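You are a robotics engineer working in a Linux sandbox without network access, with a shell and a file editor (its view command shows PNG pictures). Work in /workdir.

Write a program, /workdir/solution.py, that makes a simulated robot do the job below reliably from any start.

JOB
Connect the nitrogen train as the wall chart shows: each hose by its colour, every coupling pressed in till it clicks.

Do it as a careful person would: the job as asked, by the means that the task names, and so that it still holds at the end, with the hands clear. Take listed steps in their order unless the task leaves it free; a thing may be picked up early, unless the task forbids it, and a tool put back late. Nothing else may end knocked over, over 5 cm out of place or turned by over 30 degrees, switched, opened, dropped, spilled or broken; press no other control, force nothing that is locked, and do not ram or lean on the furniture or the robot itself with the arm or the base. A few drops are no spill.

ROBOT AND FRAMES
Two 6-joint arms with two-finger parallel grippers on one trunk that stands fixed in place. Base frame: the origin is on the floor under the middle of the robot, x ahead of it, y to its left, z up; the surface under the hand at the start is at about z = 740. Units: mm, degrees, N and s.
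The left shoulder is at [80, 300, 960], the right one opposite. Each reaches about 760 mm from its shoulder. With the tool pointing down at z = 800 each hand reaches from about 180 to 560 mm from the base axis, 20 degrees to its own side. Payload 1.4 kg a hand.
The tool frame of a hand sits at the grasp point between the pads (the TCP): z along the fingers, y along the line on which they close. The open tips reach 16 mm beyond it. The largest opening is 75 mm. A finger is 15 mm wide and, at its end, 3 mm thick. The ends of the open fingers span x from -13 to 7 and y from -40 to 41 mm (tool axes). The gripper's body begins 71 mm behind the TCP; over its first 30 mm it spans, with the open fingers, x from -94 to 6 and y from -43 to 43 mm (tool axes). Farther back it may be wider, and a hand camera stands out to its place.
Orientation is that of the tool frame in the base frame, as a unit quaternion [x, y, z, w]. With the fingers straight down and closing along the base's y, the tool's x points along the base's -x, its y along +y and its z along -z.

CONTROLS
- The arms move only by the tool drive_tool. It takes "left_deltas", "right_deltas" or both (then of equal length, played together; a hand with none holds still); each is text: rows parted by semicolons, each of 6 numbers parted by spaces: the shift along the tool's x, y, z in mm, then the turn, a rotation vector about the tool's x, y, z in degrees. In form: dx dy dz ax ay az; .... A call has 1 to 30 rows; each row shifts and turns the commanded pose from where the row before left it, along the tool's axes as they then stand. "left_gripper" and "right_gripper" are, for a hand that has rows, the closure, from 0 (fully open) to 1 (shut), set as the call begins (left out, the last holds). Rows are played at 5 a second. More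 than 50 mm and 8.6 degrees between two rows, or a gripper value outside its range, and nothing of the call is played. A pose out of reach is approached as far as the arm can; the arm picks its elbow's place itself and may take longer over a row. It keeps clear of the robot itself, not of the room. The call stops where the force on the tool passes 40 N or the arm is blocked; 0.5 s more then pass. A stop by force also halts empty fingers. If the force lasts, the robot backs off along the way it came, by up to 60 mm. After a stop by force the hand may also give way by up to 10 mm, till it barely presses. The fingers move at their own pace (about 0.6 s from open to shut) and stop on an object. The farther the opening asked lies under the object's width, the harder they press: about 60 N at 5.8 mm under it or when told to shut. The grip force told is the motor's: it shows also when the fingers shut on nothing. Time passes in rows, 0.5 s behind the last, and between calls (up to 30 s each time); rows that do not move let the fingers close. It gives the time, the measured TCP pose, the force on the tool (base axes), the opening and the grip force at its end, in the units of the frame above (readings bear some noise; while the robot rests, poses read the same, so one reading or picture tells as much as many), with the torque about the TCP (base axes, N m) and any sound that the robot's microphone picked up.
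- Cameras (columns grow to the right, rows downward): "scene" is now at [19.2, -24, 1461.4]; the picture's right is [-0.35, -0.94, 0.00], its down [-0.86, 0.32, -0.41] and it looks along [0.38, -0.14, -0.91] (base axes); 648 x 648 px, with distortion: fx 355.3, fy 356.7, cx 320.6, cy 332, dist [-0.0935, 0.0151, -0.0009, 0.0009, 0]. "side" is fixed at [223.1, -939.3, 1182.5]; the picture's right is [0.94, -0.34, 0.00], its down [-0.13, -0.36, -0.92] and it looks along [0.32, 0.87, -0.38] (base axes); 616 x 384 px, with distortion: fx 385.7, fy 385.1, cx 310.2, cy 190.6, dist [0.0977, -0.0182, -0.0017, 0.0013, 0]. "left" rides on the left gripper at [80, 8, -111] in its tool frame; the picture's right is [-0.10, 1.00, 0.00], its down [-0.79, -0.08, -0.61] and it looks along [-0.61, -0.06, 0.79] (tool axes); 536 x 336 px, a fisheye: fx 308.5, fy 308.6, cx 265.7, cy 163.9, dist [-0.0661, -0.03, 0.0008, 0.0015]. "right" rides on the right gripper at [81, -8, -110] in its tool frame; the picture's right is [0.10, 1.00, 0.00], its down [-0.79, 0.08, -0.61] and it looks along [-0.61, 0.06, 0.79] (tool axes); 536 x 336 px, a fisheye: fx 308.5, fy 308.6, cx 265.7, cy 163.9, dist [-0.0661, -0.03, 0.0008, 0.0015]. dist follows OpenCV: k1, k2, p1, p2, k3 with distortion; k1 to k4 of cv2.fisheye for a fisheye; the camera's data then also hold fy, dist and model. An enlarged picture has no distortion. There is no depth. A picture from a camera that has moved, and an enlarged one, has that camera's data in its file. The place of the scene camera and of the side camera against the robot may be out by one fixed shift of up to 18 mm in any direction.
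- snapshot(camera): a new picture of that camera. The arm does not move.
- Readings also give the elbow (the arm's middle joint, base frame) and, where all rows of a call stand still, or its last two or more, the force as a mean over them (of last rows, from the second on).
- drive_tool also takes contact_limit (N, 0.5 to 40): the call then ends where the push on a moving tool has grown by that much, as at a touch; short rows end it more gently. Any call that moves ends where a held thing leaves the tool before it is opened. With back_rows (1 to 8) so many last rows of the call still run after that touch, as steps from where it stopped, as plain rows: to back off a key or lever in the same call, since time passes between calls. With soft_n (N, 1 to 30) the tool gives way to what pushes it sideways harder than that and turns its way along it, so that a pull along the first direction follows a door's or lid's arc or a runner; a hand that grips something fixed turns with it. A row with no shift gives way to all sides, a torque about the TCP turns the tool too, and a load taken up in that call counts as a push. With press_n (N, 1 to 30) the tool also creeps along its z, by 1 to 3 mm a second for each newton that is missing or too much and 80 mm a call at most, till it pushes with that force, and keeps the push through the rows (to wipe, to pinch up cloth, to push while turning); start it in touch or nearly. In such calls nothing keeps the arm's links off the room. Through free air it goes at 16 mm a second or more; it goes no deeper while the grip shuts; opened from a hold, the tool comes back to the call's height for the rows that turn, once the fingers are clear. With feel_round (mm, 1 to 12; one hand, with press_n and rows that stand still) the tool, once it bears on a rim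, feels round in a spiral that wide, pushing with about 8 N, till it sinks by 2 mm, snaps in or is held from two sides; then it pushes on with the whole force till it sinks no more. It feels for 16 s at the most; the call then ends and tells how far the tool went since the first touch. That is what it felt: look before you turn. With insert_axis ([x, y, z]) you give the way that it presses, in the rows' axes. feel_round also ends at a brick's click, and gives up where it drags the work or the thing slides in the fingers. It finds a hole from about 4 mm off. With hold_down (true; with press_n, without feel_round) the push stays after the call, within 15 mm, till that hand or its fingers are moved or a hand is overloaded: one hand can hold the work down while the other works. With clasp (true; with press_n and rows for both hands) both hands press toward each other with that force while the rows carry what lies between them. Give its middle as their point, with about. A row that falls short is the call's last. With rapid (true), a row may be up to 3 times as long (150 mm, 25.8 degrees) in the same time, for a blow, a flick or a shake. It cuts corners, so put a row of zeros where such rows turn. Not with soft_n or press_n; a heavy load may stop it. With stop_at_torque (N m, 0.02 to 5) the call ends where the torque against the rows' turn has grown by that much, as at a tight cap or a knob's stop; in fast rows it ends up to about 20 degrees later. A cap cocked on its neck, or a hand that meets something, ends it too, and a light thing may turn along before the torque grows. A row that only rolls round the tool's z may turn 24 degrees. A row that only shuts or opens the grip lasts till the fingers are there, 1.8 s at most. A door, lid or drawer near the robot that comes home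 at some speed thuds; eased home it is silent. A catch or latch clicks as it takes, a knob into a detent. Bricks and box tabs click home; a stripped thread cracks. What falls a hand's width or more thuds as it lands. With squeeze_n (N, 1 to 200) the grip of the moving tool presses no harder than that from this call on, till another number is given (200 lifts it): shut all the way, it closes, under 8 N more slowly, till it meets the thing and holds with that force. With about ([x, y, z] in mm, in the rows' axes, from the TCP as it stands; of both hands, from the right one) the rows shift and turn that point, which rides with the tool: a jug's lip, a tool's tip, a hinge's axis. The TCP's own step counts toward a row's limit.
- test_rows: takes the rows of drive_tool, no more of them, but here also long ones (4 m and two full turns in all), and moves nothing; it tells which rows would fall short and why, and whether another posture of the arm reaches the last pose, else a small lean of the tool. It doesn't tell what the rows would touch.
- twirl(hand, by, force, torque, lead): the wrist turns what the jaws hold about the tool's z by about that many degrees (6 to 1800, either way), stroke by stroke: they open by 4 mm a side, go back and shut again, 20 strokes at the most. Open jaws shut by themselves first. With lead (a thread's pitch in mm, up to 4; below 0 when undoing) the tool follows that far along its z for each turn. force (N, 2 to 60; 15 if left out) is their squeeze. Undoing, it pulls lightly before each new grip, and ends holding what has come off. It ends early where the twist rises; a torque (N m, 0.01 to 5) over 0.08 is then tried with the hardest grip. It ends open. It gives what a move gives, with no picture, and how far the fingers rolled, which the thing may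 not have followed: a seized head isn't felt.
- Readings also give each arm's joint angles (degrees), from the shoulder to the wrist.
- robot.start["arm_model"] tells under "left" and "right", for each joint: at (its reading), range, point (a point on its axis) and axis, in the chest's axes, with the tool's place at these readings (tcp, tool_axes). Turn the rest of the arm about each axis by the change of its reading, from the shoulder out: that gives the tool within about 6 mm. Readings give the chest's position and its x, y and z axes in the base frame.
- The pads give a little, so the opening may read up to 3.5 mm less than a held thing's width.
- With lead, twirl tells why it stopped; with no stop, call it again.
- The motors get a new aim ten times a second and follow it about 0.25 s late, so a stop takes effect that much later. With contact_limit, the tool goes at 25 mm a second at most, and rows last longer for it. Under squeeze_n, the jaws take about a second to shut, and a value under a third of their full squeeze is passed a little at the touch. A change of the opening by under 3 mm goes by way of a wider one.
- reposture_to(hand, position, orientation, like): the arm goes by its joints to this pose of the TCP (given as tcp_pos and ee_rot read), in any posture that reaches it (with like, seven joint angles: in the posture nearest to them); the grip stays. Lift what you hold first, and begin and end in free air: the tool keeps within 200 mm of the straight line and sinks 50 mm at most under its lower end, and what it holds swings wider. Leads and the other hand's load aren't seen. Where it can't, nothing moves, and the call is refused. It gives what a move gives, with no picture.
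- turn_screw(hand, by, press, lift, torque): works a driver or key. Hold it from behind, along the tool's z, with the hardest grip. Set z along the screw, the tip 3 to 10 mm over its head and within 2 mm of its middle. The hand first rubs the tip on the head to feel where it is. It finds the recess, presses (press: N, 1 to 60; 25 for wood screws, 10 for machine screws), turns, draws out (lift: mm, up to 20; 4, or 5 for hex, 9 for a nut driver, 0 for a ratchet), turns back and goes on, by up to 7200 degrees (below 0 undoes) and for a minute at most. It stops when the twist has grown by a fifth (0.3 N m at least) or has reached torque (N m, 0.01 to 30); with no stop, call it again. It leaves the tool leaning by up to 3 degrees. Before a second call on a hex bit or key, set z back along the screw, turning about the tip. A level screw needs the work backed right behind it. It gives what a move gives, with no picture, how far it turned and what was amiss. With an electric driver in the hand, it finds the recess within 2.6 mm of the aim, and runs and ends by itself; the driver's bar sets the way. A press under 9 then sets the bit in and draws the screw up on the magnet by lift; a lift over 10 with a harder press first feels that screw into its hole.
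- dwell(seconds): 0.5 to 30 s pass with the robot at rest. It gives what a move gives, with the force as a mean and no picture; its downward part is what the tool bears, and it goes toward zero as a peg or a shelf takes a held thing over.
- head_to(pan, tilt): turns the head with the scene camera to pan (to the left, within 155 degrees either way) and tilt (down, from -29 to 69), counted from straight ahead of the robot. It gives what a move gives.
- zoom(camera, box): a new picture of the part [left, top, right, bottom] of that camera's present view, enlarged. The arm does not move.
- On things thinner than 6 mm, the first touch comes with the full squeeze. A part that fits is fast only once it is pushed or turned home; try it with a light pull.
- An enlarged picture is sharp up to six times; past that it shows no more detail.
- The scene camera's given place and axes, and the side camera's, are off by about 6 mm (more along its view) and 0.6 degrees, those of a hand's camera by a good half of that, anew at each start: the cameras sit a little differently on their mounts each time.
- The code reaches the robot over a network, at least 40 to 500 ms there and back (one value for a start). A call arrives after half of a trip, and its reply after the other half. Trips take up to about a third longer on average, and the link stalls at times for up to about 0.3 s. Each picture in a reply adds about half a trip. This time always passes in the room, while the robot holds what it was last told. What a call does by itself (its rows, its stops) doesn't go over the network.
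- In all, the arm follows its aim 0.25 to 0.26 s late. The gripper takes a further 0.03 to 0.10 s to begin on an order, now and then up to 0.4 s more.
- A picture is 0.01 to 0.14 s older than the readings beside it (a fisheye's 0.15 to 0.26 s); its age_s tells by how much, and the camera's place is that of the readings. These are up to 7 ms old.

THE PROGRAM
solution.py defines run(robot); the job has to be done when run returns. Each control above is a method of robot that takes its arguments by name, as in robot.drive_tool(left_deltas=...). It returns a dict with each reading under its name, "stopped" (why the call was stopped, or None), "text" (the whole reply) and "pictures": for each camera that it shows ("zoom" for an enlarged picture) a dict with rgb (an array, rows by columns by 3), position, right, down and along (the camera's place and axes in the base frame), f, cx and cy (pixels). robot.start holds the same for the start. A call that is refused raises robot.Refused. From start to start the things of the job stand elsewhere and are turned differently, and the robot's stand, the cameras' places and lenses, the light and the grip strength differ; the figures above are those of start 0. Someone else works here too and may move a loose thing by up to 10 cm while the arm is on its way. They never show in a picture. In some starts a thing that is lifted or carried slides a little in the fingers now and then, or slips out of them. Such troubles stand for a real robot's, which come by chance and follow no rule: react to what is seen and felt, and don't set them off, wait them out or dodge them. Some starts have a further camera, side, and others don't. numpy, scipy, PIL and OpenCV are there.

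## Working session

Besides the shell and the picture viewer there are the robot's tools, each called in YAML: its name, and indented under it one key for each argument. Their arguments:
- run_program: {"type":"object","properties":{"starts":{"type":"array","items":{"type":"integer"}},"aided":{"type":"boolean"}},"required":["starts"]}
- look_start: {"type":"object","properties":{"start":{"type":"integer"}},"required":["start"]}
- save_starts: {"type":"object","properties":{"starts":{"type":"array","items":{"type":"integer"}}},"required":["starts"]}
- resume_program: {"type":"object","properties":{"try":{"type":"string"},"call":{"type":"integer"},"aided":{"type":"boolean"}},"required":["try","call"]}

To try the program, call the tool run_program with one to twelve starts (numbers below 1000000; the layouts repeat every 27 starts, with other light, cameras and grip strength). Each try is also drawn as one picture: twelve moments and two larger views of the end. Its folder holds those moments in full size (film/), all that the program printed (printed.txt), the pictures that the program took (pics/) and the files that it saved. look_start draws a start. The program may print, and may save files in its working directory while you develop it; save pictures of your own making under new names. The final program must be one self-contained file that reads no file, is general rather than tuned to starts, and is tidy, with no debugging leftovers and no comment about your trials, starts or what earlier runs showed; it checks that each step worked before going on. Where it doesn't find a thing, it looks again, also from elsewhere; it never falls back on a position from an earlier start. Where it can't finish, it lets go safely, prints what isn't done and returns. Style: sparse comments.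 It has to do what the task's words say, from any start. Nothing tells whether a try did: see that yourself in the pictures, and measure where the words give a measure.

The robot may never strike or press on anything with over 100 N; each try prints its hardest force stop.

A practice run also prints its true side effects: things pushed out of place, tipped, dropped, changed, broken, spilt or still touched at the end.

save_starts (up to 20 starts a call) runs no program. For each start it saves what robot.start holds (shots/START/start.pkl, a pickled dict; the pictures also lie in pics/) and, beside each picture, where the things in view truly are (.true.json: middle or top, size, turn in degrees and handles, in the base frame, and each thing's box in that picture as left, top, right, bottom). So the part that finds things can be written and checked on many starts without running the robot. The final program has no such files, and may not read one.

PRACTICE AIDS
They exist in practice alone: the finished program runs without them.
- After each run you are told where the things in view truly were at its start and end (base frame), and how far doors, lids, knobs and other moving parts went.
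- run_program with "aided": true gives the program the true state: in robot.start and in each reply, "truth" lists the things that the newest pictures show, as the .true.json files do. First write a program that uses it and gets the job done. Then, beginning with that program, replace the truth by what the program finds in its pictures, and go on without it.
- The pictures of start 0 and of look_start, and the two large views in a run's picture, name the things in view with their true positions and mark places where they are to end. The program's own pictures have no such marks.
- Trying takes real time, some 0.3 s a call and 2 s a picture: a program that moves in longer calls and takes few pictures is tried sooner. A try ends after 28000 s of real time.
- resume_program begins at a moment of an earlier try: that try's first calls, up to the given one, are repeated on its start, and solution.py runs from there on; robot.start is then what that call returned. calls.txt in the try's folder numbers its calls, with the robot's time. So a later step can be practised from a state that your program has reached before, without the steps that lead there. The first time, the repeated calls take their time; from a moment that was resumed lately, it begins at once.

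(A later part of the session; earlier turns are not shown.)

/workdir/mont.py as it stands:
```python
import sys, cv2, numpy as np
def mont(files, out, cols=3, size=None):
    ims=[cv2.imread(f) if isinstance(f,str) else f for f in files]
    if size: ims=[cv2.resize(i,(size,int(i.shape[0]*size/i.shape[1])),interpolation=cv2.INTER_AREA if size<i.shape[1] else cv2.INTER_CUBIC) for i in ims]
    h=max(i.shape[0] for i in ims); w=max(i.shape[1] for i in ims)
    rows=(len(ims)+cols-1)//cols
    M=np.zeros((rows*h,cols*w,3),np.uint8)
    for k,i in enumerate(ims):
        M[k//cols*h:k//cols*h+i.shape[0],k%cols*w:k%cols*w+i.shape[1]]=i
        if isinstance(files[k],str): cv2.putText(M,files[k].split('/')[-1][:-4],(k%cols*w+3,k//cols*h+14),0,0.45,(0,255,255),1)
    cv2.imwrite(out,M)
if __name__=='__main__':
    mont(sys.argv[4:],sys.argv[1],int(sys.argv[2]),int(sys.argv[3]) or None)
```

```bash
cd /workdir; R=runs/020_start0; ls $R/pics/*.png | awk -F/ '{print $4}' | tr '\n' ' ' | cut -c1-2200; sed -n 424,427p $R/calls.txt; python3 mont.py v/m.png 1 1000 $R/bench05.jpg $R/bench06.jpg $R/bench10.jpg $R/bench14.jpg
```

```text
000_left.png 000_right.png 000_scene.png 000_side.png 007_scene.png 008_zoom.png 009_zoom.png 010_zoom.png 012_left.png 015_left.png 017_left.png 019_left.png 022_left.png 024_left.png 026_left.png 029_left.png 033_right.png 035_right.png 038_right.png 040_right.png 042_right.png 045_right.png 047_right.png 050_right.png 052_zoom.png 053_zoom.png 055_zoom.png 099_right.png 100_zoom.png 108_right.png 169_zoom.png 170_zoom.png 171_zoom.png 212_right.png 213_zoom.png 219_right.png 236_zoom.png 237_zoom.png 238_zoom.png 279_right.png 280_zoom.png 286_right.png 326_zoom.png 327_zoom.png 328_zoom.png 367_right.png 368_zoom.png 376_right.png 422_zoom.png 423_zoom.png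 424_zoom.png 463_right.png 464_zoom.png 489_right.png 499_zoom.png 500_zoom.png 501_zoom.png 531_left.png 532_zoom.png 542_left.png 556_zoom.png 557_zoom.png 558_zoom.png 589_left.png 590_zoom.png 596_left.png 610_zoom.png 611_zoom.png 612_zoom.png 643_left.png 644_zoom.png 660_zoom.png 661_zoom.png 662_zoom.png 683_right.png 684_zoom.png 704_right.png 730_zoom.png 731_zoom.png 732_zoom.png 754_right.png 755_zoom.png 769_zoom.png 770_zoom.png 771_zoom.png 792_right.png 793_zoom.png 802_right.png 821_zoom.png 822_zoom.png 823_zoom.png 844_left.png 845_zoom.png 858_left.png 893_zoom.png 894_zoom.png 895_zoom.png 897_left.png 898_zoom.png 908_left.png 922_zoom.png 923_zoom.png 924_zoom.png 
424 344.3 s drive_tool
425 344.4 s snapshot
426 344.9 s zoom
427 346.3 s drive_tool
```

View /workdir/v/m.png

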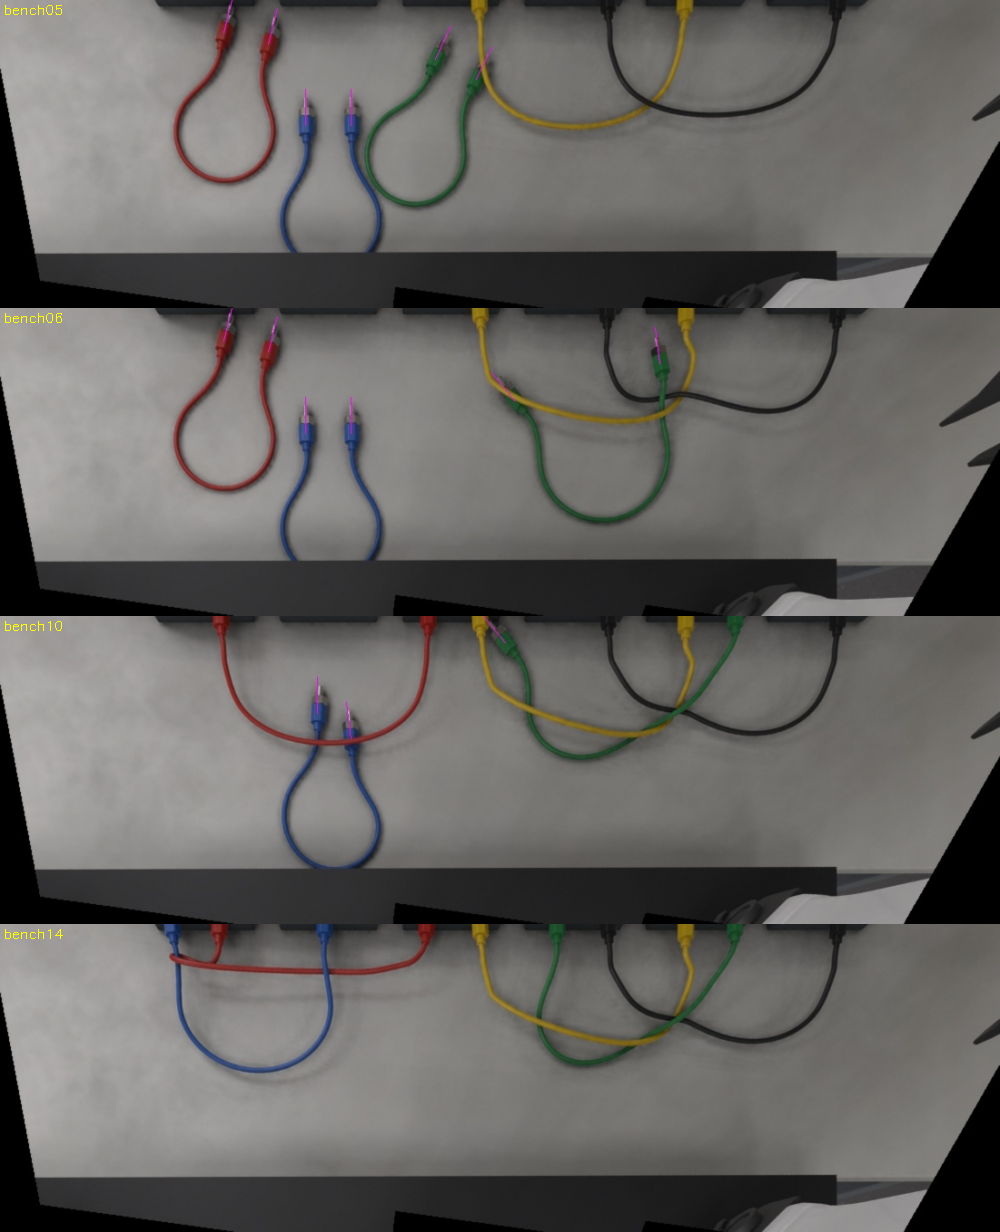

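```bash
cd /workdir; ls; wc -l src/*.py; cat build.sh
```

```text
build.sh
dev
last.sh
m1.py
mont.py
pics
runs
shots
show.sh
solution.py
src
start0
v
  118 src/a_geom.py
   73 src/b_row.py
  141 src/c_bench.py
  238 src/d_arm.py
  108 src/e_hand.py
  196 src/g_plan.py
  242 src/h_job.py
 1116 total
#!/bin/sh
cd /workdir; cat src/*.py > solution.py; [ "$1" = dev ] && cat dev/hook.py >> solution.py; python3 -m pyflakes solution.py 2>/dev/null; python3 -c "import ast;ast.parse(open('/workdir/solution.py').read())"
```

```bash
cd /workdir; cat src/a_geom.py src/b_row.py
```

```text
from collections import Counter
from dataclasses import dataclass
from itertools import combinations, islice, permutations, product

import cv2
import numpy as np
from scipy import ndimage
from scipy.optimize import least_squares
from scipy.spatial.transform import Rotation

TABLE = 740.0
UP = np.array([0.0, 0.0, 1.0])


def pose(R, p):
    T = np.eye(4)
    T[:3, :3], T[:3, 3] = R, p
    return T


def rot(vec):
    """Rotation matrix of a rotation vector in degrees."""
    return cv2.Rodrigues(np.radians(np.asarray(vec, float)))[0]


def rotvec(R):
    return Rotation.from_matrix(R).as_rotvec(degrees=True)


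def inv(T):
    return pose(T[:3, :3].T, -T[:3, :3].T @ T[:3, 3])


def apply(T, points):
    return np.asarray(points, float) @ T[:3, :3].T + T[:3, 3]


def unit(v):
    return v / np.linalg.norm(v, axis=-1, keepdims=True)


def nudged(T, d):
    """T shifted by d[:3] and turned about its own origin by d[3:], both in the outer axes."""
    return pose(rot(d[3:]) @ T[:3, :3], T[:3, 3] + d[:3])


def gap(A, B):
    """The nudge that takes pose A to pose B."""
    return np.r_[B[:3, 3] - A[:3, 3], rotvec(B[:3, :3] @ A[:3, :3].T)]


def wrap(angle):
    return (angle + 180) % 360 - 180


class View:
    """A picture with its camera; T is the camera's pose, which a better estimate may replace."""

    def __init__(self, data):
        self.rgb = np.ascontiguousarray(data["rgb"])
        self.h, self.w = self.rgb.shape[:2]
        axes = np.array([data["right"], data["down"], data["along"]], float).T
        self.T = pose(Rotation.from_matrix(axes).as_matrix(), data["position"])
        self.f = np.array([data["f"], data.get("fy", data["f"])])
        self.c = np.array([data["cx"], data["cy"]])
        self.dist = data.get("dist")
        self.fisheye = data.get("model") == "fisheye"

    def pixels(self, X):
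        """Pixels of points given in the camera's own axes."""
        if self.fisheye:
            r = np.maximum(np.hypot(X[..., 0], X[..., 1]), 1e-9)
            t = np.minimum(np.arctan2(r, X[..., 2]), 1.35)
            k = self.dist
            t2 = t * t
            x = X[..., :2] * (t * (1 + t2 * (k[0] + t2 * (k[1] + t2 * (k[2] + t2 * k[3])))) / r)[..., None]
        else:
            x = X[..., :2] / np.maximum(X[..., 2:], 1e-3)
            if self.dist is not None:
                r2 = np.minimum((x * x).sum(-1, keepdims=True), 2.0)
                x = x * (1 + self.dist[0] * r2 + self.dist[1] * r2 * r2)
        return x * self.f + self.c

    def project(self, points, T=None):
        return self.pixels(apply(inv(self.T if T is None else T), points))

    def inside(self, uv, margin=1):
        return ((uv[..., 0] >= margin) & (uv[..., 0] <= self.w - 1 - margin)
                & (uv[..., 1] >= margin) & (uv[..., 1] <= self.h - 1 - margin))

    def sample(self, uv, image=None):
        image = self.rgb if image is None else image
        return cv2.remap(image, uv.astype(np.float32), None, cv2.INTER_LINEAR, borderMode=cv2.BORDER_REPLICATE)


def mosaic(views, points):
    """The views' colours at a grid of points, each from the view that has it most central."""
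    out = np.zeros(points.shape[:2] + (3,), np.uint8)
    best = np.zeros(points.shape[:2])
    for view in views:
        uv = view.project(points)
        depth = np.minimum(np.minimum(uv[..., 0], view.w - 1 - uv[..., 0]),
                           np.minimum(uv[..., 1], view.h - 1 - uv[..., 1]))
        take = depth > best
        out[take] = view.sample(uv)[take]
        best[take] = depth[take]
    return out, best > 0


def grid(origin, across, down, width, height):
    u, v = np.meshgrid(np.arange(width), np.arange(height))
    return origin + u[..., None] * np.asarray(across, float) + v[..., None] * np.asarray(down, float)


def on_level(eye, points, z):
    """Where the rays from the eye through the points meet the height z."""
    d = points - eye
    return eye + d * ((z - eye[2]) / d[..., 2])[..., None]


PORT_Z, PITCH, HALF_GAP = 782.0, 135.0, 26.0
RING_R, HOLE_R = 9.7, 3.75


class Trouble(Exception):
    """A step did not work."""


def ring_peaks(views, points, least):
    """Centres and scores of the port rings on a grid of points with 0.5 mm spacing."""
    image, seen = mosaic(views, points)
    r = np.hypot(*np.mgrid[-24:25, -24:25]) / 2
    ring = np.clip((RING_R - r) * 2 + 0.5, 0, 1) * np.clip((r - HOLE_R) * 2 + 0.5, 0, 1)
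    m = cv2.matchTemplate(image.min(2).astype(np.float32), ring.astype(np.float32), cv2.TM_CCOEFF_NORMED)
    m[~ndimage.minimum_filter(seen, 41)[24:-24, 24:-24]] = 0
    centres, scores = [], []
    for i, j in np.argwhere(((m == ndimage.maximum_filter(m, 31)) & (m > least))[1:-1, 1:-1]) + 1:
        di, dj = (0.5 * (a - b) / min(a + b - 2 * m[i, j], -1e-6)
                  for a, b in ((m[i - 1, j], m[i + 1, j]), (m[i, j - 1], m[i, j + 1])))
        centres.append(points[i + 24, j + 24] + di * (points[1, 0] - points[0, 0]) + dj * (points[0, 1] - points[0, 0]))
        scores.append(m[i, j])
    return np.reshape(centres, (-1, 3)), np.array(scores)


class Row:
    """The row of boxes. Its frame has x into the faces, y along them to the left and z as the base."""

    def __init__(self, views):
        eye = views[0].T[:3, 3]
        spots = self.first_look(views, eye)
        self.box = np.r_[0, np.cumsum(-np.diff(spots[:, 1]) > 67)]
        side = np.array([(np.sum(self.box[i:] == b) - np.sum(self.box[:i + 1] == b)) for i, b in enumerate(self.box)])
        self.y = side * HALF_GAP - self.box * PITCH
        flat = np.c_[0 * self.y, self.y]

        def misfit(p):
            c, s = np.cos(p[2]), np.sin(p[2])
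            return (flat @ [[c, s], [-s, c]] + p[:2] - eye[:2] - p[3] * (spots[:, :2] - eye[:2])).ravel()

        fit = least_squares(misfit, [spots[0, 0], spots[0, 1], 0, 1])
        if np.abs(fit.fun).max() > 4 or abs(fit.x[3] - 1) > 0.05:
            raise Trouble("the ports do not form a regular row")
        self.T = pose(rot([0, 0, np.degrees(fit.x[2])]), [fit.x[0], fit.x[1], 0])
        self.eye_lift = (fit.x[3] - 1) * (eye[2] - PORT_Z)
        self.ports = apply(self.T, np.c_[flat, np.full(len(flat), PORT_Z)])
        self.inward, self.left = self.T[:3, 0], self.T[:3, 1]
        self.yaw = np.degrees(fit.x[2])

    @staticmethod
    def first_look(views, eye):
        """The rings from left to right, by the camera's given place."""
        plane = grid(np.array([510.0, 600, 960]), [0, -0.5, 0], [0, 0, -0.5], 2600, 700)
        spots, scores = ring_peaks(views, plane, 0.6)
        if len(spots) < 4:
            raise Trouble("the ports are not in view")
        best = on_level(eye, spots[np.argsort(-scores)[:7]], PORT_Z)
        slope, x0 = np.polyfit(best[:, 1], best[:, 0], 1)
        plane = grid(np.array([x0 + 600 * slope, 600, PORT_Z + 30]), unit(np.array([slope, 1, 0])) * -0.5,
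                     [0, 0, -0.5], 2600, 120)
        spots, _ = ring_peaks(views, plane, 0.72)
        if len(spots) < 4:
            raise Trouble("the ports are not in view")
        return on_level(eye, spots[np.argsort(-spots[:, 1])], PORT_Z)

    def face(self, y, z, width, height, step=0.5, depth=0.0):
        """A grid on the faces' plane from its upper left corner, in the row's frame."""
        return grid(apply(self.T, [depth, y, z]), -step * self.left, -step * UP, int(width / step), int(height / step))

    def ahead(self, points):
        """How far points lie in front of the faces."""
        return (self.T[:3, 3] - points) @ self.inward
```

```bash
cd /workdir; cat src/c_bench.py
```

```text
TINTS = {"red": (33, 0.9), "yellow": (85, 1.2), "green": (173, 0.58), "blue": (241, 0.7)}
AXIS_Z, TIP, HEX, COLLAR = TABLE + 7.5, 30.5, 10.5, 18.5


def colour_shares(rgb, ground):
    """How much each pixel shows each hose colour, judged against the colour of the ground."""
    level = (rgb.astype(np.float32) + 4) / (np.asarray(ground, np.float32) + 4)
    r, g, b = np.moveaxis(np.log(level), -1, 0)
    x, y = (r - g) / 2 ** 0.5, (r + g - 2 * b) / 6 ** 0.5
    hue, depth, value = np.degrees(np.arctan2(y, x)), np.hypot(x, y), level.max(-1)
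    shares = {name: np.clip((depth / full - 0.22) / 0.36, 0, 1) * (np.abs(wrap(hue - middle)) < 26) * (value > 0.15)
              for name, (middle, full) in TINTS.items()}
    shares["black"] = np.clip((0.6 - value) / 0.2, 0, 1) * np.clip((0.3 - depth) / 0.1, 0, 1)
    return {name: share.astype(np.float32) for name, share in shares.items()}


def patch(along, across, step=1.5):
    """Points that fill a rectangle in a coupling's frame."""
    spans = [np.linspace(a, b, 1 + max(1, round((b - a) / step))) for a, b in (along, across)]
    return np.stack(np.meshgrid(*spans), -1).reshape(-1, 2)


def around(shifts, turns):
    return np.stack(np.meshgrid(shifts, shifts, turns), -1).reshape(-1, 3)


def level(place, heading):
    return pose(rot([0, 0, heading]), place)


class Coupling:
    """A loose coupling. Its frame sits in the middle of the coloured sleeve, x towards the stem."""

    def __init__(self, colour, T, score):
        self.colour, self.T, self.score = colour, T, score

    @property
    def place(self):
        return self.T[:3, 3]

    @property
    def heading(self):
        return np.degrees(np.arctan2(self.T[1, 0], self.T[0, 0]))

    def seen_in(self, view):
        """This coupling as a close view shows it."""
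        pixels = view.rgb.reshape(-1, 3)[::37]
        grey = pixels.min(1)
        shares = colour_shares(view.rgb, np.median(pixels[grey >= np.percentile(grey, 70)], 0))
        own = shares[self.colour]
        covered = np.maximum(own, 0.6 * np.max([s for name, s in shares.items() if name != "black"], 0))

        def best(changes):
            places = self.place + changes * [1, 1, 0]
            angles = np.radians(self.heading + changes[:, 2])
            along = np.c_[np.cos(angles), np.sin(angles), 0 * angles]
            across = unit(np.cross(places - view.T[:3, 3], along))
            frames = np.stack([along, across, np.cross(across, along)], 1)

            def mean(image, points, height):
                points = np.c_[points, np.full(len(points), height)]
                return view.sample(view.project(places[:, None] + points @ frames), image).mean(1)

            beside = np.vstack([patch((-9, 9), (side * 9.5, side * 11.5), 3) for side in (1, -1)])
            behind = np.vstack([patch((-27, -23), (side * 5.5, side * 7.5)) for side in (1, -1)])
            scores = (0.5 * mean(covered, patch((-10, 9), (-7.5, 7.5), 2.5), 0) - 0.4 * mean(own, beside, 0)
                      + 0.3 * mean(covered, patch((4, 10), (-3, 3)), 7.5) - 0.15 * mean(own, behind, 0)
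                      + 0.2 * mean(covered, patch((-18, -12), (-4, 4), 2), 0)
                      - (0.05 if self.colour == "black" else 0.3) * mean(own, patch((12, 17), (-3, 3)), 7.5))
            prior = ((changes / [35, 35, 60]) ** 2).sum(1)
            return changes[np.argmax(scores - prior)], scores[np.argmax(scores - prior)]

        rough, _ = best(around(np.arange(-8, 9, 2), np.arange(-12, 13, 4)))
        change, score = best(rough + around(np.arange(-1.5, 1.6, 0.5), np.arange(-3, 4, 1.5)))
        return Coupling(self.colour, level(self.place + change * [1, 1, 0], self.heading + change[2]), score)


class Bench:
    """The bench from above, a pixel to the millimetre, with its hoses and loose couplings."""

    BODY = np.vstack([patch((-9.5, 9.5), (-7, 7)), patch((-17, -11), (-4, 4)), patch((-25, -19), (-1.5, 1.5))])
    NUT = patch((12.5, 17.5), (-6, 6))
    BESIDE = np.vstack([patch(along, across, step) * [1, side] for side in (1, -1) for along, across, step in (
        ((-9, 9), (10, 12), 3), ((-19, -12.5), (6.5, 9), 1.3), ((-25, -20.5), (5, 8), 1.5), ((21, 27), (5.5, 8), 2))])
    TAIL = np.vstack([patch((-s, -s + 0.1), (18 - s, s - 18), (s - 18) / 5)[::2] for s in (30, 36, 42)])

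    def __init__(self, views, row):
        self.row, self.eye, self.corner = row, views[0].T[:3, 3], apply(row.T, [4, row.y[0] + 200, AXIS_Z])
        points = grid(self.corner, -row.left, -row.inward, int(row.y[0] - row.y[-1]) + 400, 340)
        self.image, self.seen = mosaic(views, points)
        self.image = cv2.GaussianBlur(self.image, (0, 0), 0.5)
        coarse = cv2.medianBlur(cv2.resize(self.image, None, fx=0.25, fy=0.25, interpolation=cv2.INTER_AREA), 17)
        ground = cv2.resize(coarse, self.image.shape[1::-1])
        typical = np.median(self.image[30:200][self.seen[30:200]], 0)
        self.shares = colour_shares(self.image, np.maximum(ground, 0.7 * typical))
        dark = np.median(self.shares["black"][150:, 150:-150], axis=1) > 0.2
        self.depth = 150 + (dark.argmax() if dark.any() else len(dark))
        self.shares["black"][:6] = self.shares["black"][self.depth - 5:] = 0
        wide = cv2.morphologyEx(self.shares["black"], cv2.MORPH_OPEN, np.ones((29, 29), np.uint8))
        self.hidden = ndimage.maximum_filter((wide > 0.5) | ~self.seen, 5)
        for share in self.shares.values():
            share[self.hidden] = 0
        self.hoses = np.max(list(self.shares.values()), 0)

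    def pixels(self, xy):
        d = self.corner[:2] - xy
        return np.stack([d @ self.row.left[:2], d @ self.row.inward[:2]], -1)

    def sample(self, image, poses, points):
        """The image at the points of each pose (x, y, heading)."""
        poses = np.atleast_2d(poses)
        turn = np.exp(1j * np.radians(poses[:, 2:]))
        z = poses[:, :1] + 1j * poses[:, 1:2] + turn * (points[:, 0] + 1j * points[:, 1])
        uv = self.pixels(np.stack([z.real, z.imag], -1)).astype(np.float32)
        return cv2.remap(image, uv, None, cv2.INTER_LINEAR)

    def couplings(self, colour):
        own = self.shares[colour]
        covered = np.maximum(own, 0.6 * self.hoses)

        def best(poses):
            tail = self.sample(covered, poses, self.TAIL).reshape(len(poses), 3, -1).max(2).mean(1)
            scores = (self.sample(covered, poses, self.BODY).mean(1) - 0.25 * (1 - tail)
                      - 0.5 * self.sample(own, poses, self.BESIDE).mean(1)
                      - (0.06 if colour == "black" else 0.25) * self.sample(own, poses, self.NUT).mean(1))
            return poses[scores.argmax()], scores.max()

        thick = cv2.GaussianBlur(own, (0, 0), 4.5)
        spots = np.argwhere((thick == ndimage.maximum_filter(thick, 9)) & (thick > 0.55))
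        found = []
        for i, j in sorted(spots, key=lambda spot: -thick[tuple(spot)])[:20]:
            start = (self.corner - j * self.row.left - i * self.row.inward)[:2]
            rough, _ = best(np.r_[start, 0] + around(np.arange(-8, 9, 2), np.arange(0, 360, 12)))
            found.append(best(rough + around(np.arange(-2, 2.1, 0.5), np.arange(-12, 13, 2))))
        kept = []
        for (x, y, heading), score in sorted(found, key=lambda f: -f[1]):
            if score > 0.66 and all(np.hypot(*(c.place[:2] - [x, y])) > 14 for c in kept):
                kept.append(Coupling(colour, level([x, y, AXIS_Z], heading), score))
        return kept
```

```bash
cd /workdir; cat src/d_arm.py src/e_hand.py
```

```text
STIFFNESS = np.array([80.0, 80, 80, 10, 10, 10])
FRICTION = np.array([0.28, 0.7, 0.55, 0.55, 0.42, 0.42])
JOINTS = [0, 1, 3, 4, 5, 6]
SPREAD = np.r_[[3.0] * 6, 20, 20, 8, 5, 5, 6, 3, 3, 6, 0.4, 0.4, 0.4]


def attitude(yaw, tilt):
    """Fingers pointing down, swung forward by tilt towards the heading yaw."""
    return rot([0, 0, yaw]) @ rot([0, 180 - tilt, 0])


class Link:
    """Calls the robot and keeps its newest readings and the sounds it heard."""

    def __init__(self, robot):
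        self.robot, self.now, self.sounds = robot, robot.start, []

    def __call__(self, name, **arguments):
        reply = getattr(self.robot, name)(**arguments)
        if "left_tcp_pos" in reply:
            self.now = reply
        if reply.get("heard"):
            self.sounds.append(str(reply["heard"]))
        return reply

    def clicked(self):
        return any(word in sound for sound in self.sounds for word in ("snap", "click"))

    def snapshot(self, camera):
        return View(self("snapshot", camera=camera)["pictures"][camera])

    def zoom(self, camera, whole, middle, half):
        half = int(min(half, whole.w / 2, whole.h / 2))
        u, v = (int(np.clip(m, half, size - half)) for m, size in zip(middle, (whole.w, whole.h)))
        return View(self("zoom", camera=camera, box=[u - half, v - half, u + half, v + half])["pictures"]["zoom"])


class Arm:
    """One arm. chain() is the tool's pose as the motors tell it; tool() is the calibrated pose."""

    def __init__(self, link, side):
        self.link, self.side, self.sign = link, side, 1 if side == "left" else -1
        start = link.now
        model = start["arm_model"][side]
        chest = pose(np.array(start["chest axes"]).T, start["chest position"])
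        self.zero, self.range = np.array(model["at"])[JOINTS], np.array(model["range"])[JOINTS]
        self.axes = unit(np.array(model["axis"])[JOINTS] @ chest[:3, :3].T)
        self.points = apply(chest, np.array(model["point"])[JOINTS])
        self.twists = np.zeros((6, 4, 4))
        for S, axis, point in zip(self.twists, self.axes, self.points):
            S[:3, :3], S[:3, 3] = np.cross(np.eye(3), axis), np.cross(point, axis)
        self.home = chest @ pose(Rotation.from_matrix(np.array(model["tool_axes"]).T).as_matrix(), model["tcp"])
        self.whole = View(start["pictures"][side])
        self.given_mount = inv(self.home) @ self.whole.T
        self.errors, self.local = np.zeros(len(SPREAD)), np.zeros(6)
        self.rest = np.array([-47.0, -5, 100, 80, 90, 0])
        self.resync()

    def reading(self, name):
        return self.link.now[f"{self.side}_{name}"]

    def read_pose(self):
        return pose(Rotation.from_quat(self.reading("ee_rot")).as_matrix(), self.reading("tcp_pos"))

    def joints(self):
        return self.invert(self.read_pose(), np.array(self.reading("joint angles"))[JOINTS])[0]

    def resync(self):
        self.aim, self.load, self.adrift = self.joints(), np.zeros(6), True

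    def anchor(self):
        """Makes the commanded pose known exactly. The hand has to be in free air."""
        if self.adrift:
            self.resync()
            T = self.chain(self.aim)
            self.link("reposture_to", hand=self.side, position=T[:3, 3].tolist(),
                      orientation=Rotation.from_matrix(T[:3, :3]).as_quat().tolist(), like=self.reading("joint angles"))
            self.adrift = False

    def links(self, q):
        angles = np.radians(q - self.zero)[..., None, None]
        turns = np.eye(4) + np.sin(angles) * self.twists + (1 - np.cos(angles)) * (self.twists @ self.twists)
        for i in range(1, 6):
            turns[..., i, :, :] = turns[..., i - 1, :, :] @ turns[..., i, :, :]
        return turns

    def chain(self, q):
        return self.links(q)[..., 5, :, :] @ self.home

    def jacobian(self, q):
        """Millimetres and degrees of the tool for each degree of a joint."""
        links = self.links(q)
        axes = np.einsum("ijk,ik->ij", links[:, :3, :3], self.axes)
        points = np.einsum("ijk,ik->ij", links[:, :3, :3], self.points) + links[:, :3, 3]
        return np.vstack([np.radians(np.cross(axes, (links[5] @ self.home)[:3, 3] - points)).T, axes.T])

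    def invert(self, T, q):
        for _ in range(25):
            miss = gap(self.chain(q), T)
            if np.abs(miss).max() < 0.005:
                return q, True
            J = self.jacobian(q)
            step = np.linalg.solve(J.T @ J + 1e-3 * np.eye(6), J.T @ miss)
            q = q + step / max(1, np.abs(step).max() / 20)
        return q, False

    def modelled(self, q, errors):
        T = self.chain(q + errors[:6]) @ pose(np.eye(3), errors[9:12])
        T[..., :3, 3] += errors[6:9]
        return T

    def mount(self, errors=None):
        errors = self.errors if errors is None else errors
        return self.given_mount @ pose(rot(errors[15:18]), errors[12:15])

    def tool(self, q=None):
        return nudged(self.modelled(self.joints() if q is None else q, self.errors), self.local)

    def solve(self, T, near=None, margin=2.0):
        """The joint readings that put the tool at T, or None."""
        T = nudged(T, -self.local - np.r_[self.errors[6:9], 0, 0, 0]) @ pose(np.eye(3), -self.errors[9:12])
        if near is None:
            x, y = T[:2, 3] - self.points[0, :2]
            near = np.array([-self.sign * np.degrees(np.arctan2(y, x)), 15, 125, 30, 90, 0])
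        q, found = self.invert(T, near)
        q = q - self.errors[:6]
        return q if found and np.all((q > self.range[:, 0] + margin) & (q < self.range[:, 1] - margin)) else None

    def rows(self, path, start):
        poses = self.chain(np.array([start, *path]))
        steps = [inv(a) @ b for a, b in zip(poses, poses[1:])]
        return "; ".join(" ".join(f"{x:.3f}" for x in [*T[:3, 3], *rotvec(T[:3, :3])]) for T in steps)

    def between(self, a, b, step=40.0, turn=7.0):
        """Joint values from a to b, at most a step and a turn of the tool apart."""
        poses = self.chain(np.linspace(a, b, 9))
        longest = np.max([np.linalg.norm(gap(A, B).reshape(2, 3), axis=1) for A, B in zip(poses, poses[1:])], 0)
        return list(np.linspace(a, b, 1 + int(np.ceil(8 * max(longest[0] / step, longest[1] / turn, 0.01))))[1:])

    def play(self, waypoints, step=40.0, **options):
        """Commands the joints through the waypoints."""
        path = []
        for q in waypoints:
            q = np.clip(q, self.range[:, 0] + 0.3, self.range[:, 1] - 0.3)
            path += self.between(path[-1] if path else self.aim, q, step)
        for i in range(0, len(path), 30):
            reply = self.link("drive_tool", **{f"{self.side}_deltas": self.rows(path[i:i + 30], self.aim)}, **options)
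            self.aim = path[i:i + 30][-1]
            if reply["stopped"] or "out of reach" in reply["text"]:
                self.resync()
                raise Trouble(f"the {self.side} arm: {reply['stopped'] or 'out of reach'}")

    def weigh(self):
        """Updates how far a load, such as a hose's pull, bends the joints beyond their friction."""
        lag = self.aim - self.joints()
        self.load = np.clip(self.load, lag - FRICTION, lag + FRICTION)

    def follow(self, path, step=40.0, **options):
        """Plays a path of joint values, leading each joint by its load and friction."""
        path = np.array([self.joints(), *path])
        lead = np.zeros(6)
        aims = []
        for a, b in zip(path, path[1:]):
            lead = np.clip(lead + 5 * (b - a) * FRICTION, -FRICTION, FRICTION)
            aims.append(b + lead + self.load)
        self.play(aims, step, **options)
        self.weigh()

    def straight(self, poses, step):
        """Joint values along straight lines from the tool's pose through the poses."""
        path, T = [self.joints()], self.tool()
        for goal in poses:
            d = gap(T, goal)
            count = int(np.ceil(max(np.linalg.norm(d[:3]) / step, np.linalg.norm(d[3:]) / 6, 0.1)))
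            for share in np.linspace(0, 1, count + 1)[1:]:
                path.append(self.solve(nudged(T, d * share), path[-1], margin=0.0))
                if path[-1] is None:
                    raise Trouble(f"the {self.side} arm can't follow its way")
            T = goal
        return path[1:]

    def move(self, *poses, step=25.0, **options):
        self.follow(self.straight(poses, step), 45.0, **options)

    def settle(self, T, tolerance, point=(0, 0, 0), tries=8):
        """Works a point of the tool to its place in T, though the joints stick and slip. Returns the miss."""
        goal, extra = apply(T, point), np.zeros(6)
        for _ in range(tries):
            q = self.joints()
            here = self.tool(q)
            miss = goal - apply(here, point)
            if np.all(np.abs(miss) <= tolerance):
                break
            J = self.jacobian(q)
            J[:3] += np.radians(np.cross(J[3:].T, here[:3, :3] @ point)).T
            weights = 1 / np.r_[tolerance, 1.5, 1.5, 1.5]
            want = np.r_[miss, gap(here, T)[3:]] * weights
            step = min((self.fewest(J * weights[:, None], want, list(free)) for n in (1, 2, 3)
                        for free in combinations(range(6), n)), key=lambda option: option[0])[1]
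            self.play([q + self.load + step + np.sign(step) * (0.8 * FRICTION + extra)])
            self.weigh()
            extra = np.where((step != 0) & ((self.joints() - q) * np.sign(step) < 0.1), extra + 0.1, 0)
        return apply(self.tool(), point) - goal

    @staticmethod
    def fewest(J, want, free):
        """The expected miss and the step when only some joints move, each with its own scatter."""
        step = np.zeros(6)
        step[free] = np.linalg.lstsq(J[:, free], want, rcond=None)[0]
        return np.sum((J @ step - want) ** 2) + np.sum((0.2 * J[:, free]) ** 2), step

    def press(self, *stages):
        """Goes through stages (pose, force): the joints are led by as much as the force will bend them."""
        aims = []
        for T, force in stages:
            q = self.solve(T, self.joints(), margin=0.0)
            if q is None:
                raise Trouble(f"the {self.side} arm can't reach there")
            torques = np.degrees(self.jacobian(q)[:3].T @ force) / 1000
            aims.append(q + self.load + np.degrees(torques / STIFFNESS))
        self.play(aims, 24.0)

    def aim_here(self):
        """Stops leading the joints, so that the hand stays put when it lets go of its load."""
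        if np.abs(self.aim - self.joints()).max() > 1:
            self.play([self.joints()])
        self.load = np.zeros(6)

    def grip(self, opening, **options):
        self.play([self.aim] * 3, **{f"{self.side}_gripper": 1 - opening / 75}, **options)
        return self.reading("gripper_width")

    def feasible(self, path):
        """Whether the arm can take these joint values without meeting the robot itself."""
        reply = self.link("test_rows", **{f"{self.side}_deltas": self.rows(path, self.aim)})
        return "fall short" not in reply["text"]


def fingertip(views, guess, side):
    """The pixel of a dark finger's tip, from the views that show it against a light ground, or None."""
    u, v = corner = np.round(guess).astype(int) - 22
    crops = np.array([view.rgb[v:v + 48, u:u + 45].max(2) for view in views], np.float32)
    weights = np.maximum(np.percentile(crops[:, 8:32], 40, (1, 2)) / np.percentile(crops[:, -4:], 8, (1, 2)) - 1.3, 0)
    if np.count_nonzero(weights) < 2:
        return None
    area = cv2.resize(np.average(crops, 0, np.minimum(weights, 0.5)), None, fx=4, fy=4, interpolation=cv2.INTER_CUBIC)
    row, column = np.mgrid[-16:40, -36:37]
    wedge = np.float32((row < 0) | (side * column < -10 - 0.1 * row) | (side * column > 4 + 0.75 * row))
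    match = cv2.matchTemplate(area, cv2.GaussianBlur(wedge, (0, 0), 2), cv2.TM_CCOEFF_NORMED)
    i, j = np.unravel_index(match.argmax(), match.shape)
    return corner + (np.array([j + 36, i + 18]) - 1.5) / 4 if match[i, j] > 0.85 else None


class Hand(Arm):
    """An arm that calibrates itself on the port rings and the fingertips that its camera sees."""

    def __init__(self, link, side):
        super().__init__(link, side)
        self.row, self.sightings, self.tips = None, [], None

    def camera(self):
        return self.tool() @ self.mount()

    def snapshot(self):
        view = self.link.snapshot(self.side)
        view.T = self.camera()
        return view

    def zoom(self, point, half):
        """An enlarged picture round a point."""
        view = self.link.zoom(self.side, self.whole, self.whole.project(point, self.camera()), half)
        view.T = self.camera()
        return view

    def rings(self, view, band, least):
        y = apply(inv(self.row.T), view.T[:3, 3])[1]
        return ring_peaks([view], self.row.face(y + 300, PORT_Z + band, 600, 2 * band), least)[0]

    def match(self, spots, reach):
        """Pairs ring sightings with ports, allowing for a common shift along the row."""
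        shifts = (spots[:, None] - self.row.ports) @ self.row.left
        best = (0.0, [], [])
        for i, j in np.argwhere(np.abs(shifts) < reach):
            room = 4 + 0.002 * reach * np.abs((spots - spots[i]) @ self.row.left)
            which, ports = np.nonzero(np.abs(shifts - shifts[i, j]) < room[:, None])
            best = max(best, (len(which) - 0.9 * abs(shifts[i, j]) / reach, which, ports), key=lambda b: b[0])
        return best[1:]

    def refit(self):
        q, ports, pixels = (np.concatenate(part) for part in zip(*self.sightings))

        def misfit(errors):
            mount = self.mount(errors)
            T = self.modelled(q, errors) @ mount
            rings = self.whole.pixels(np.einsum("nij,ni->nj", T[:, :3, :3], ports - T[:, :3, 3])) - pixels
            tips = self.whole.project(self.tips[0], mount) - self.tips[1]
            rings = rings / (1 + (rings ** 2).sum(1, keepdims=True) / 2) ** 0.25
            return np.r_[rings.ravel(), 5 * tips.ravel(), errors / SPREAD]

        fit = least_squares(misfit, self.errors, x_scale=SPREAD)
        self.errors = fit.x
        return np.median(np.abs(fit.fun[:2 * len(q)]))

    def note(self, q, view, spots, reach):
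        which, ports = self.match(spots, reach)
        if len(which):
            self.sightings.append((np.tile(q, (len(which), 1)), self.row.ports[ports], view.project(spots[which])))
        return len(which)

    def calibrate(self, shots):
        """Fits the arm's errors to snapshots, given as (joint readings, view), taken with open fingers."""
        y = self.reading("gripper_width") / 2 + 1.6
        tips = np.array([[7, y, 16], [7, -y, 16]])
        views = [view for _, view in shots]
        pixels = [fingertip(views, self.whole.project(tip, self.given_mount), np.sign(tip[1])) for tip in tips]
        if pixels[0] is None or pixels[1] is None:
            return False
        self.tips, self.errors = (tips, np.array(pixels)), np.zeros(len(SPREAD))
        for band, reach, least, fewest in ((80, 60, 0.72, 3), (35, 20, 0.8, 1)):
            self.sightings = []
            for q, view in shots:
                view.T = self.modelled(q, self.errors) @ self.mount()
                spots = self.rings(view, band, least)
                if len(spots) >= fewest:
                    self.note(q, view, spots, reach)
            if len(self.sightings) < 3:
                return False
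            misfit = self.refit()
        return misfit < 1.0 and len(self.sightings) >= 4

    def locate(self):
        """Corrects the tool's pose here by the rings in view."""
        self.local = np.zeros(6)
        view = self.snapshot()
        spots = self.rings(view, 25, 0.82)
        if self.note(self.joints(), view, spots[np.abs(spots[:, 2] - PORT_Z) < 7], 7):
            self.refit()
            _, ports, pixels = self.sightings[-1]
            T, mount = self.tool(), self.mount()
            self.local = least_squares(
                lambda d: np.r_[(view.project(ports, nudged(T, d) @ mount) - pixels).ravel() / 0.5,
                                d / [1, 1, 1, 0.2, 0.2, 0.2]], self.local, loss="soft_l1").x
            view.T = self.camera()
        return view
```

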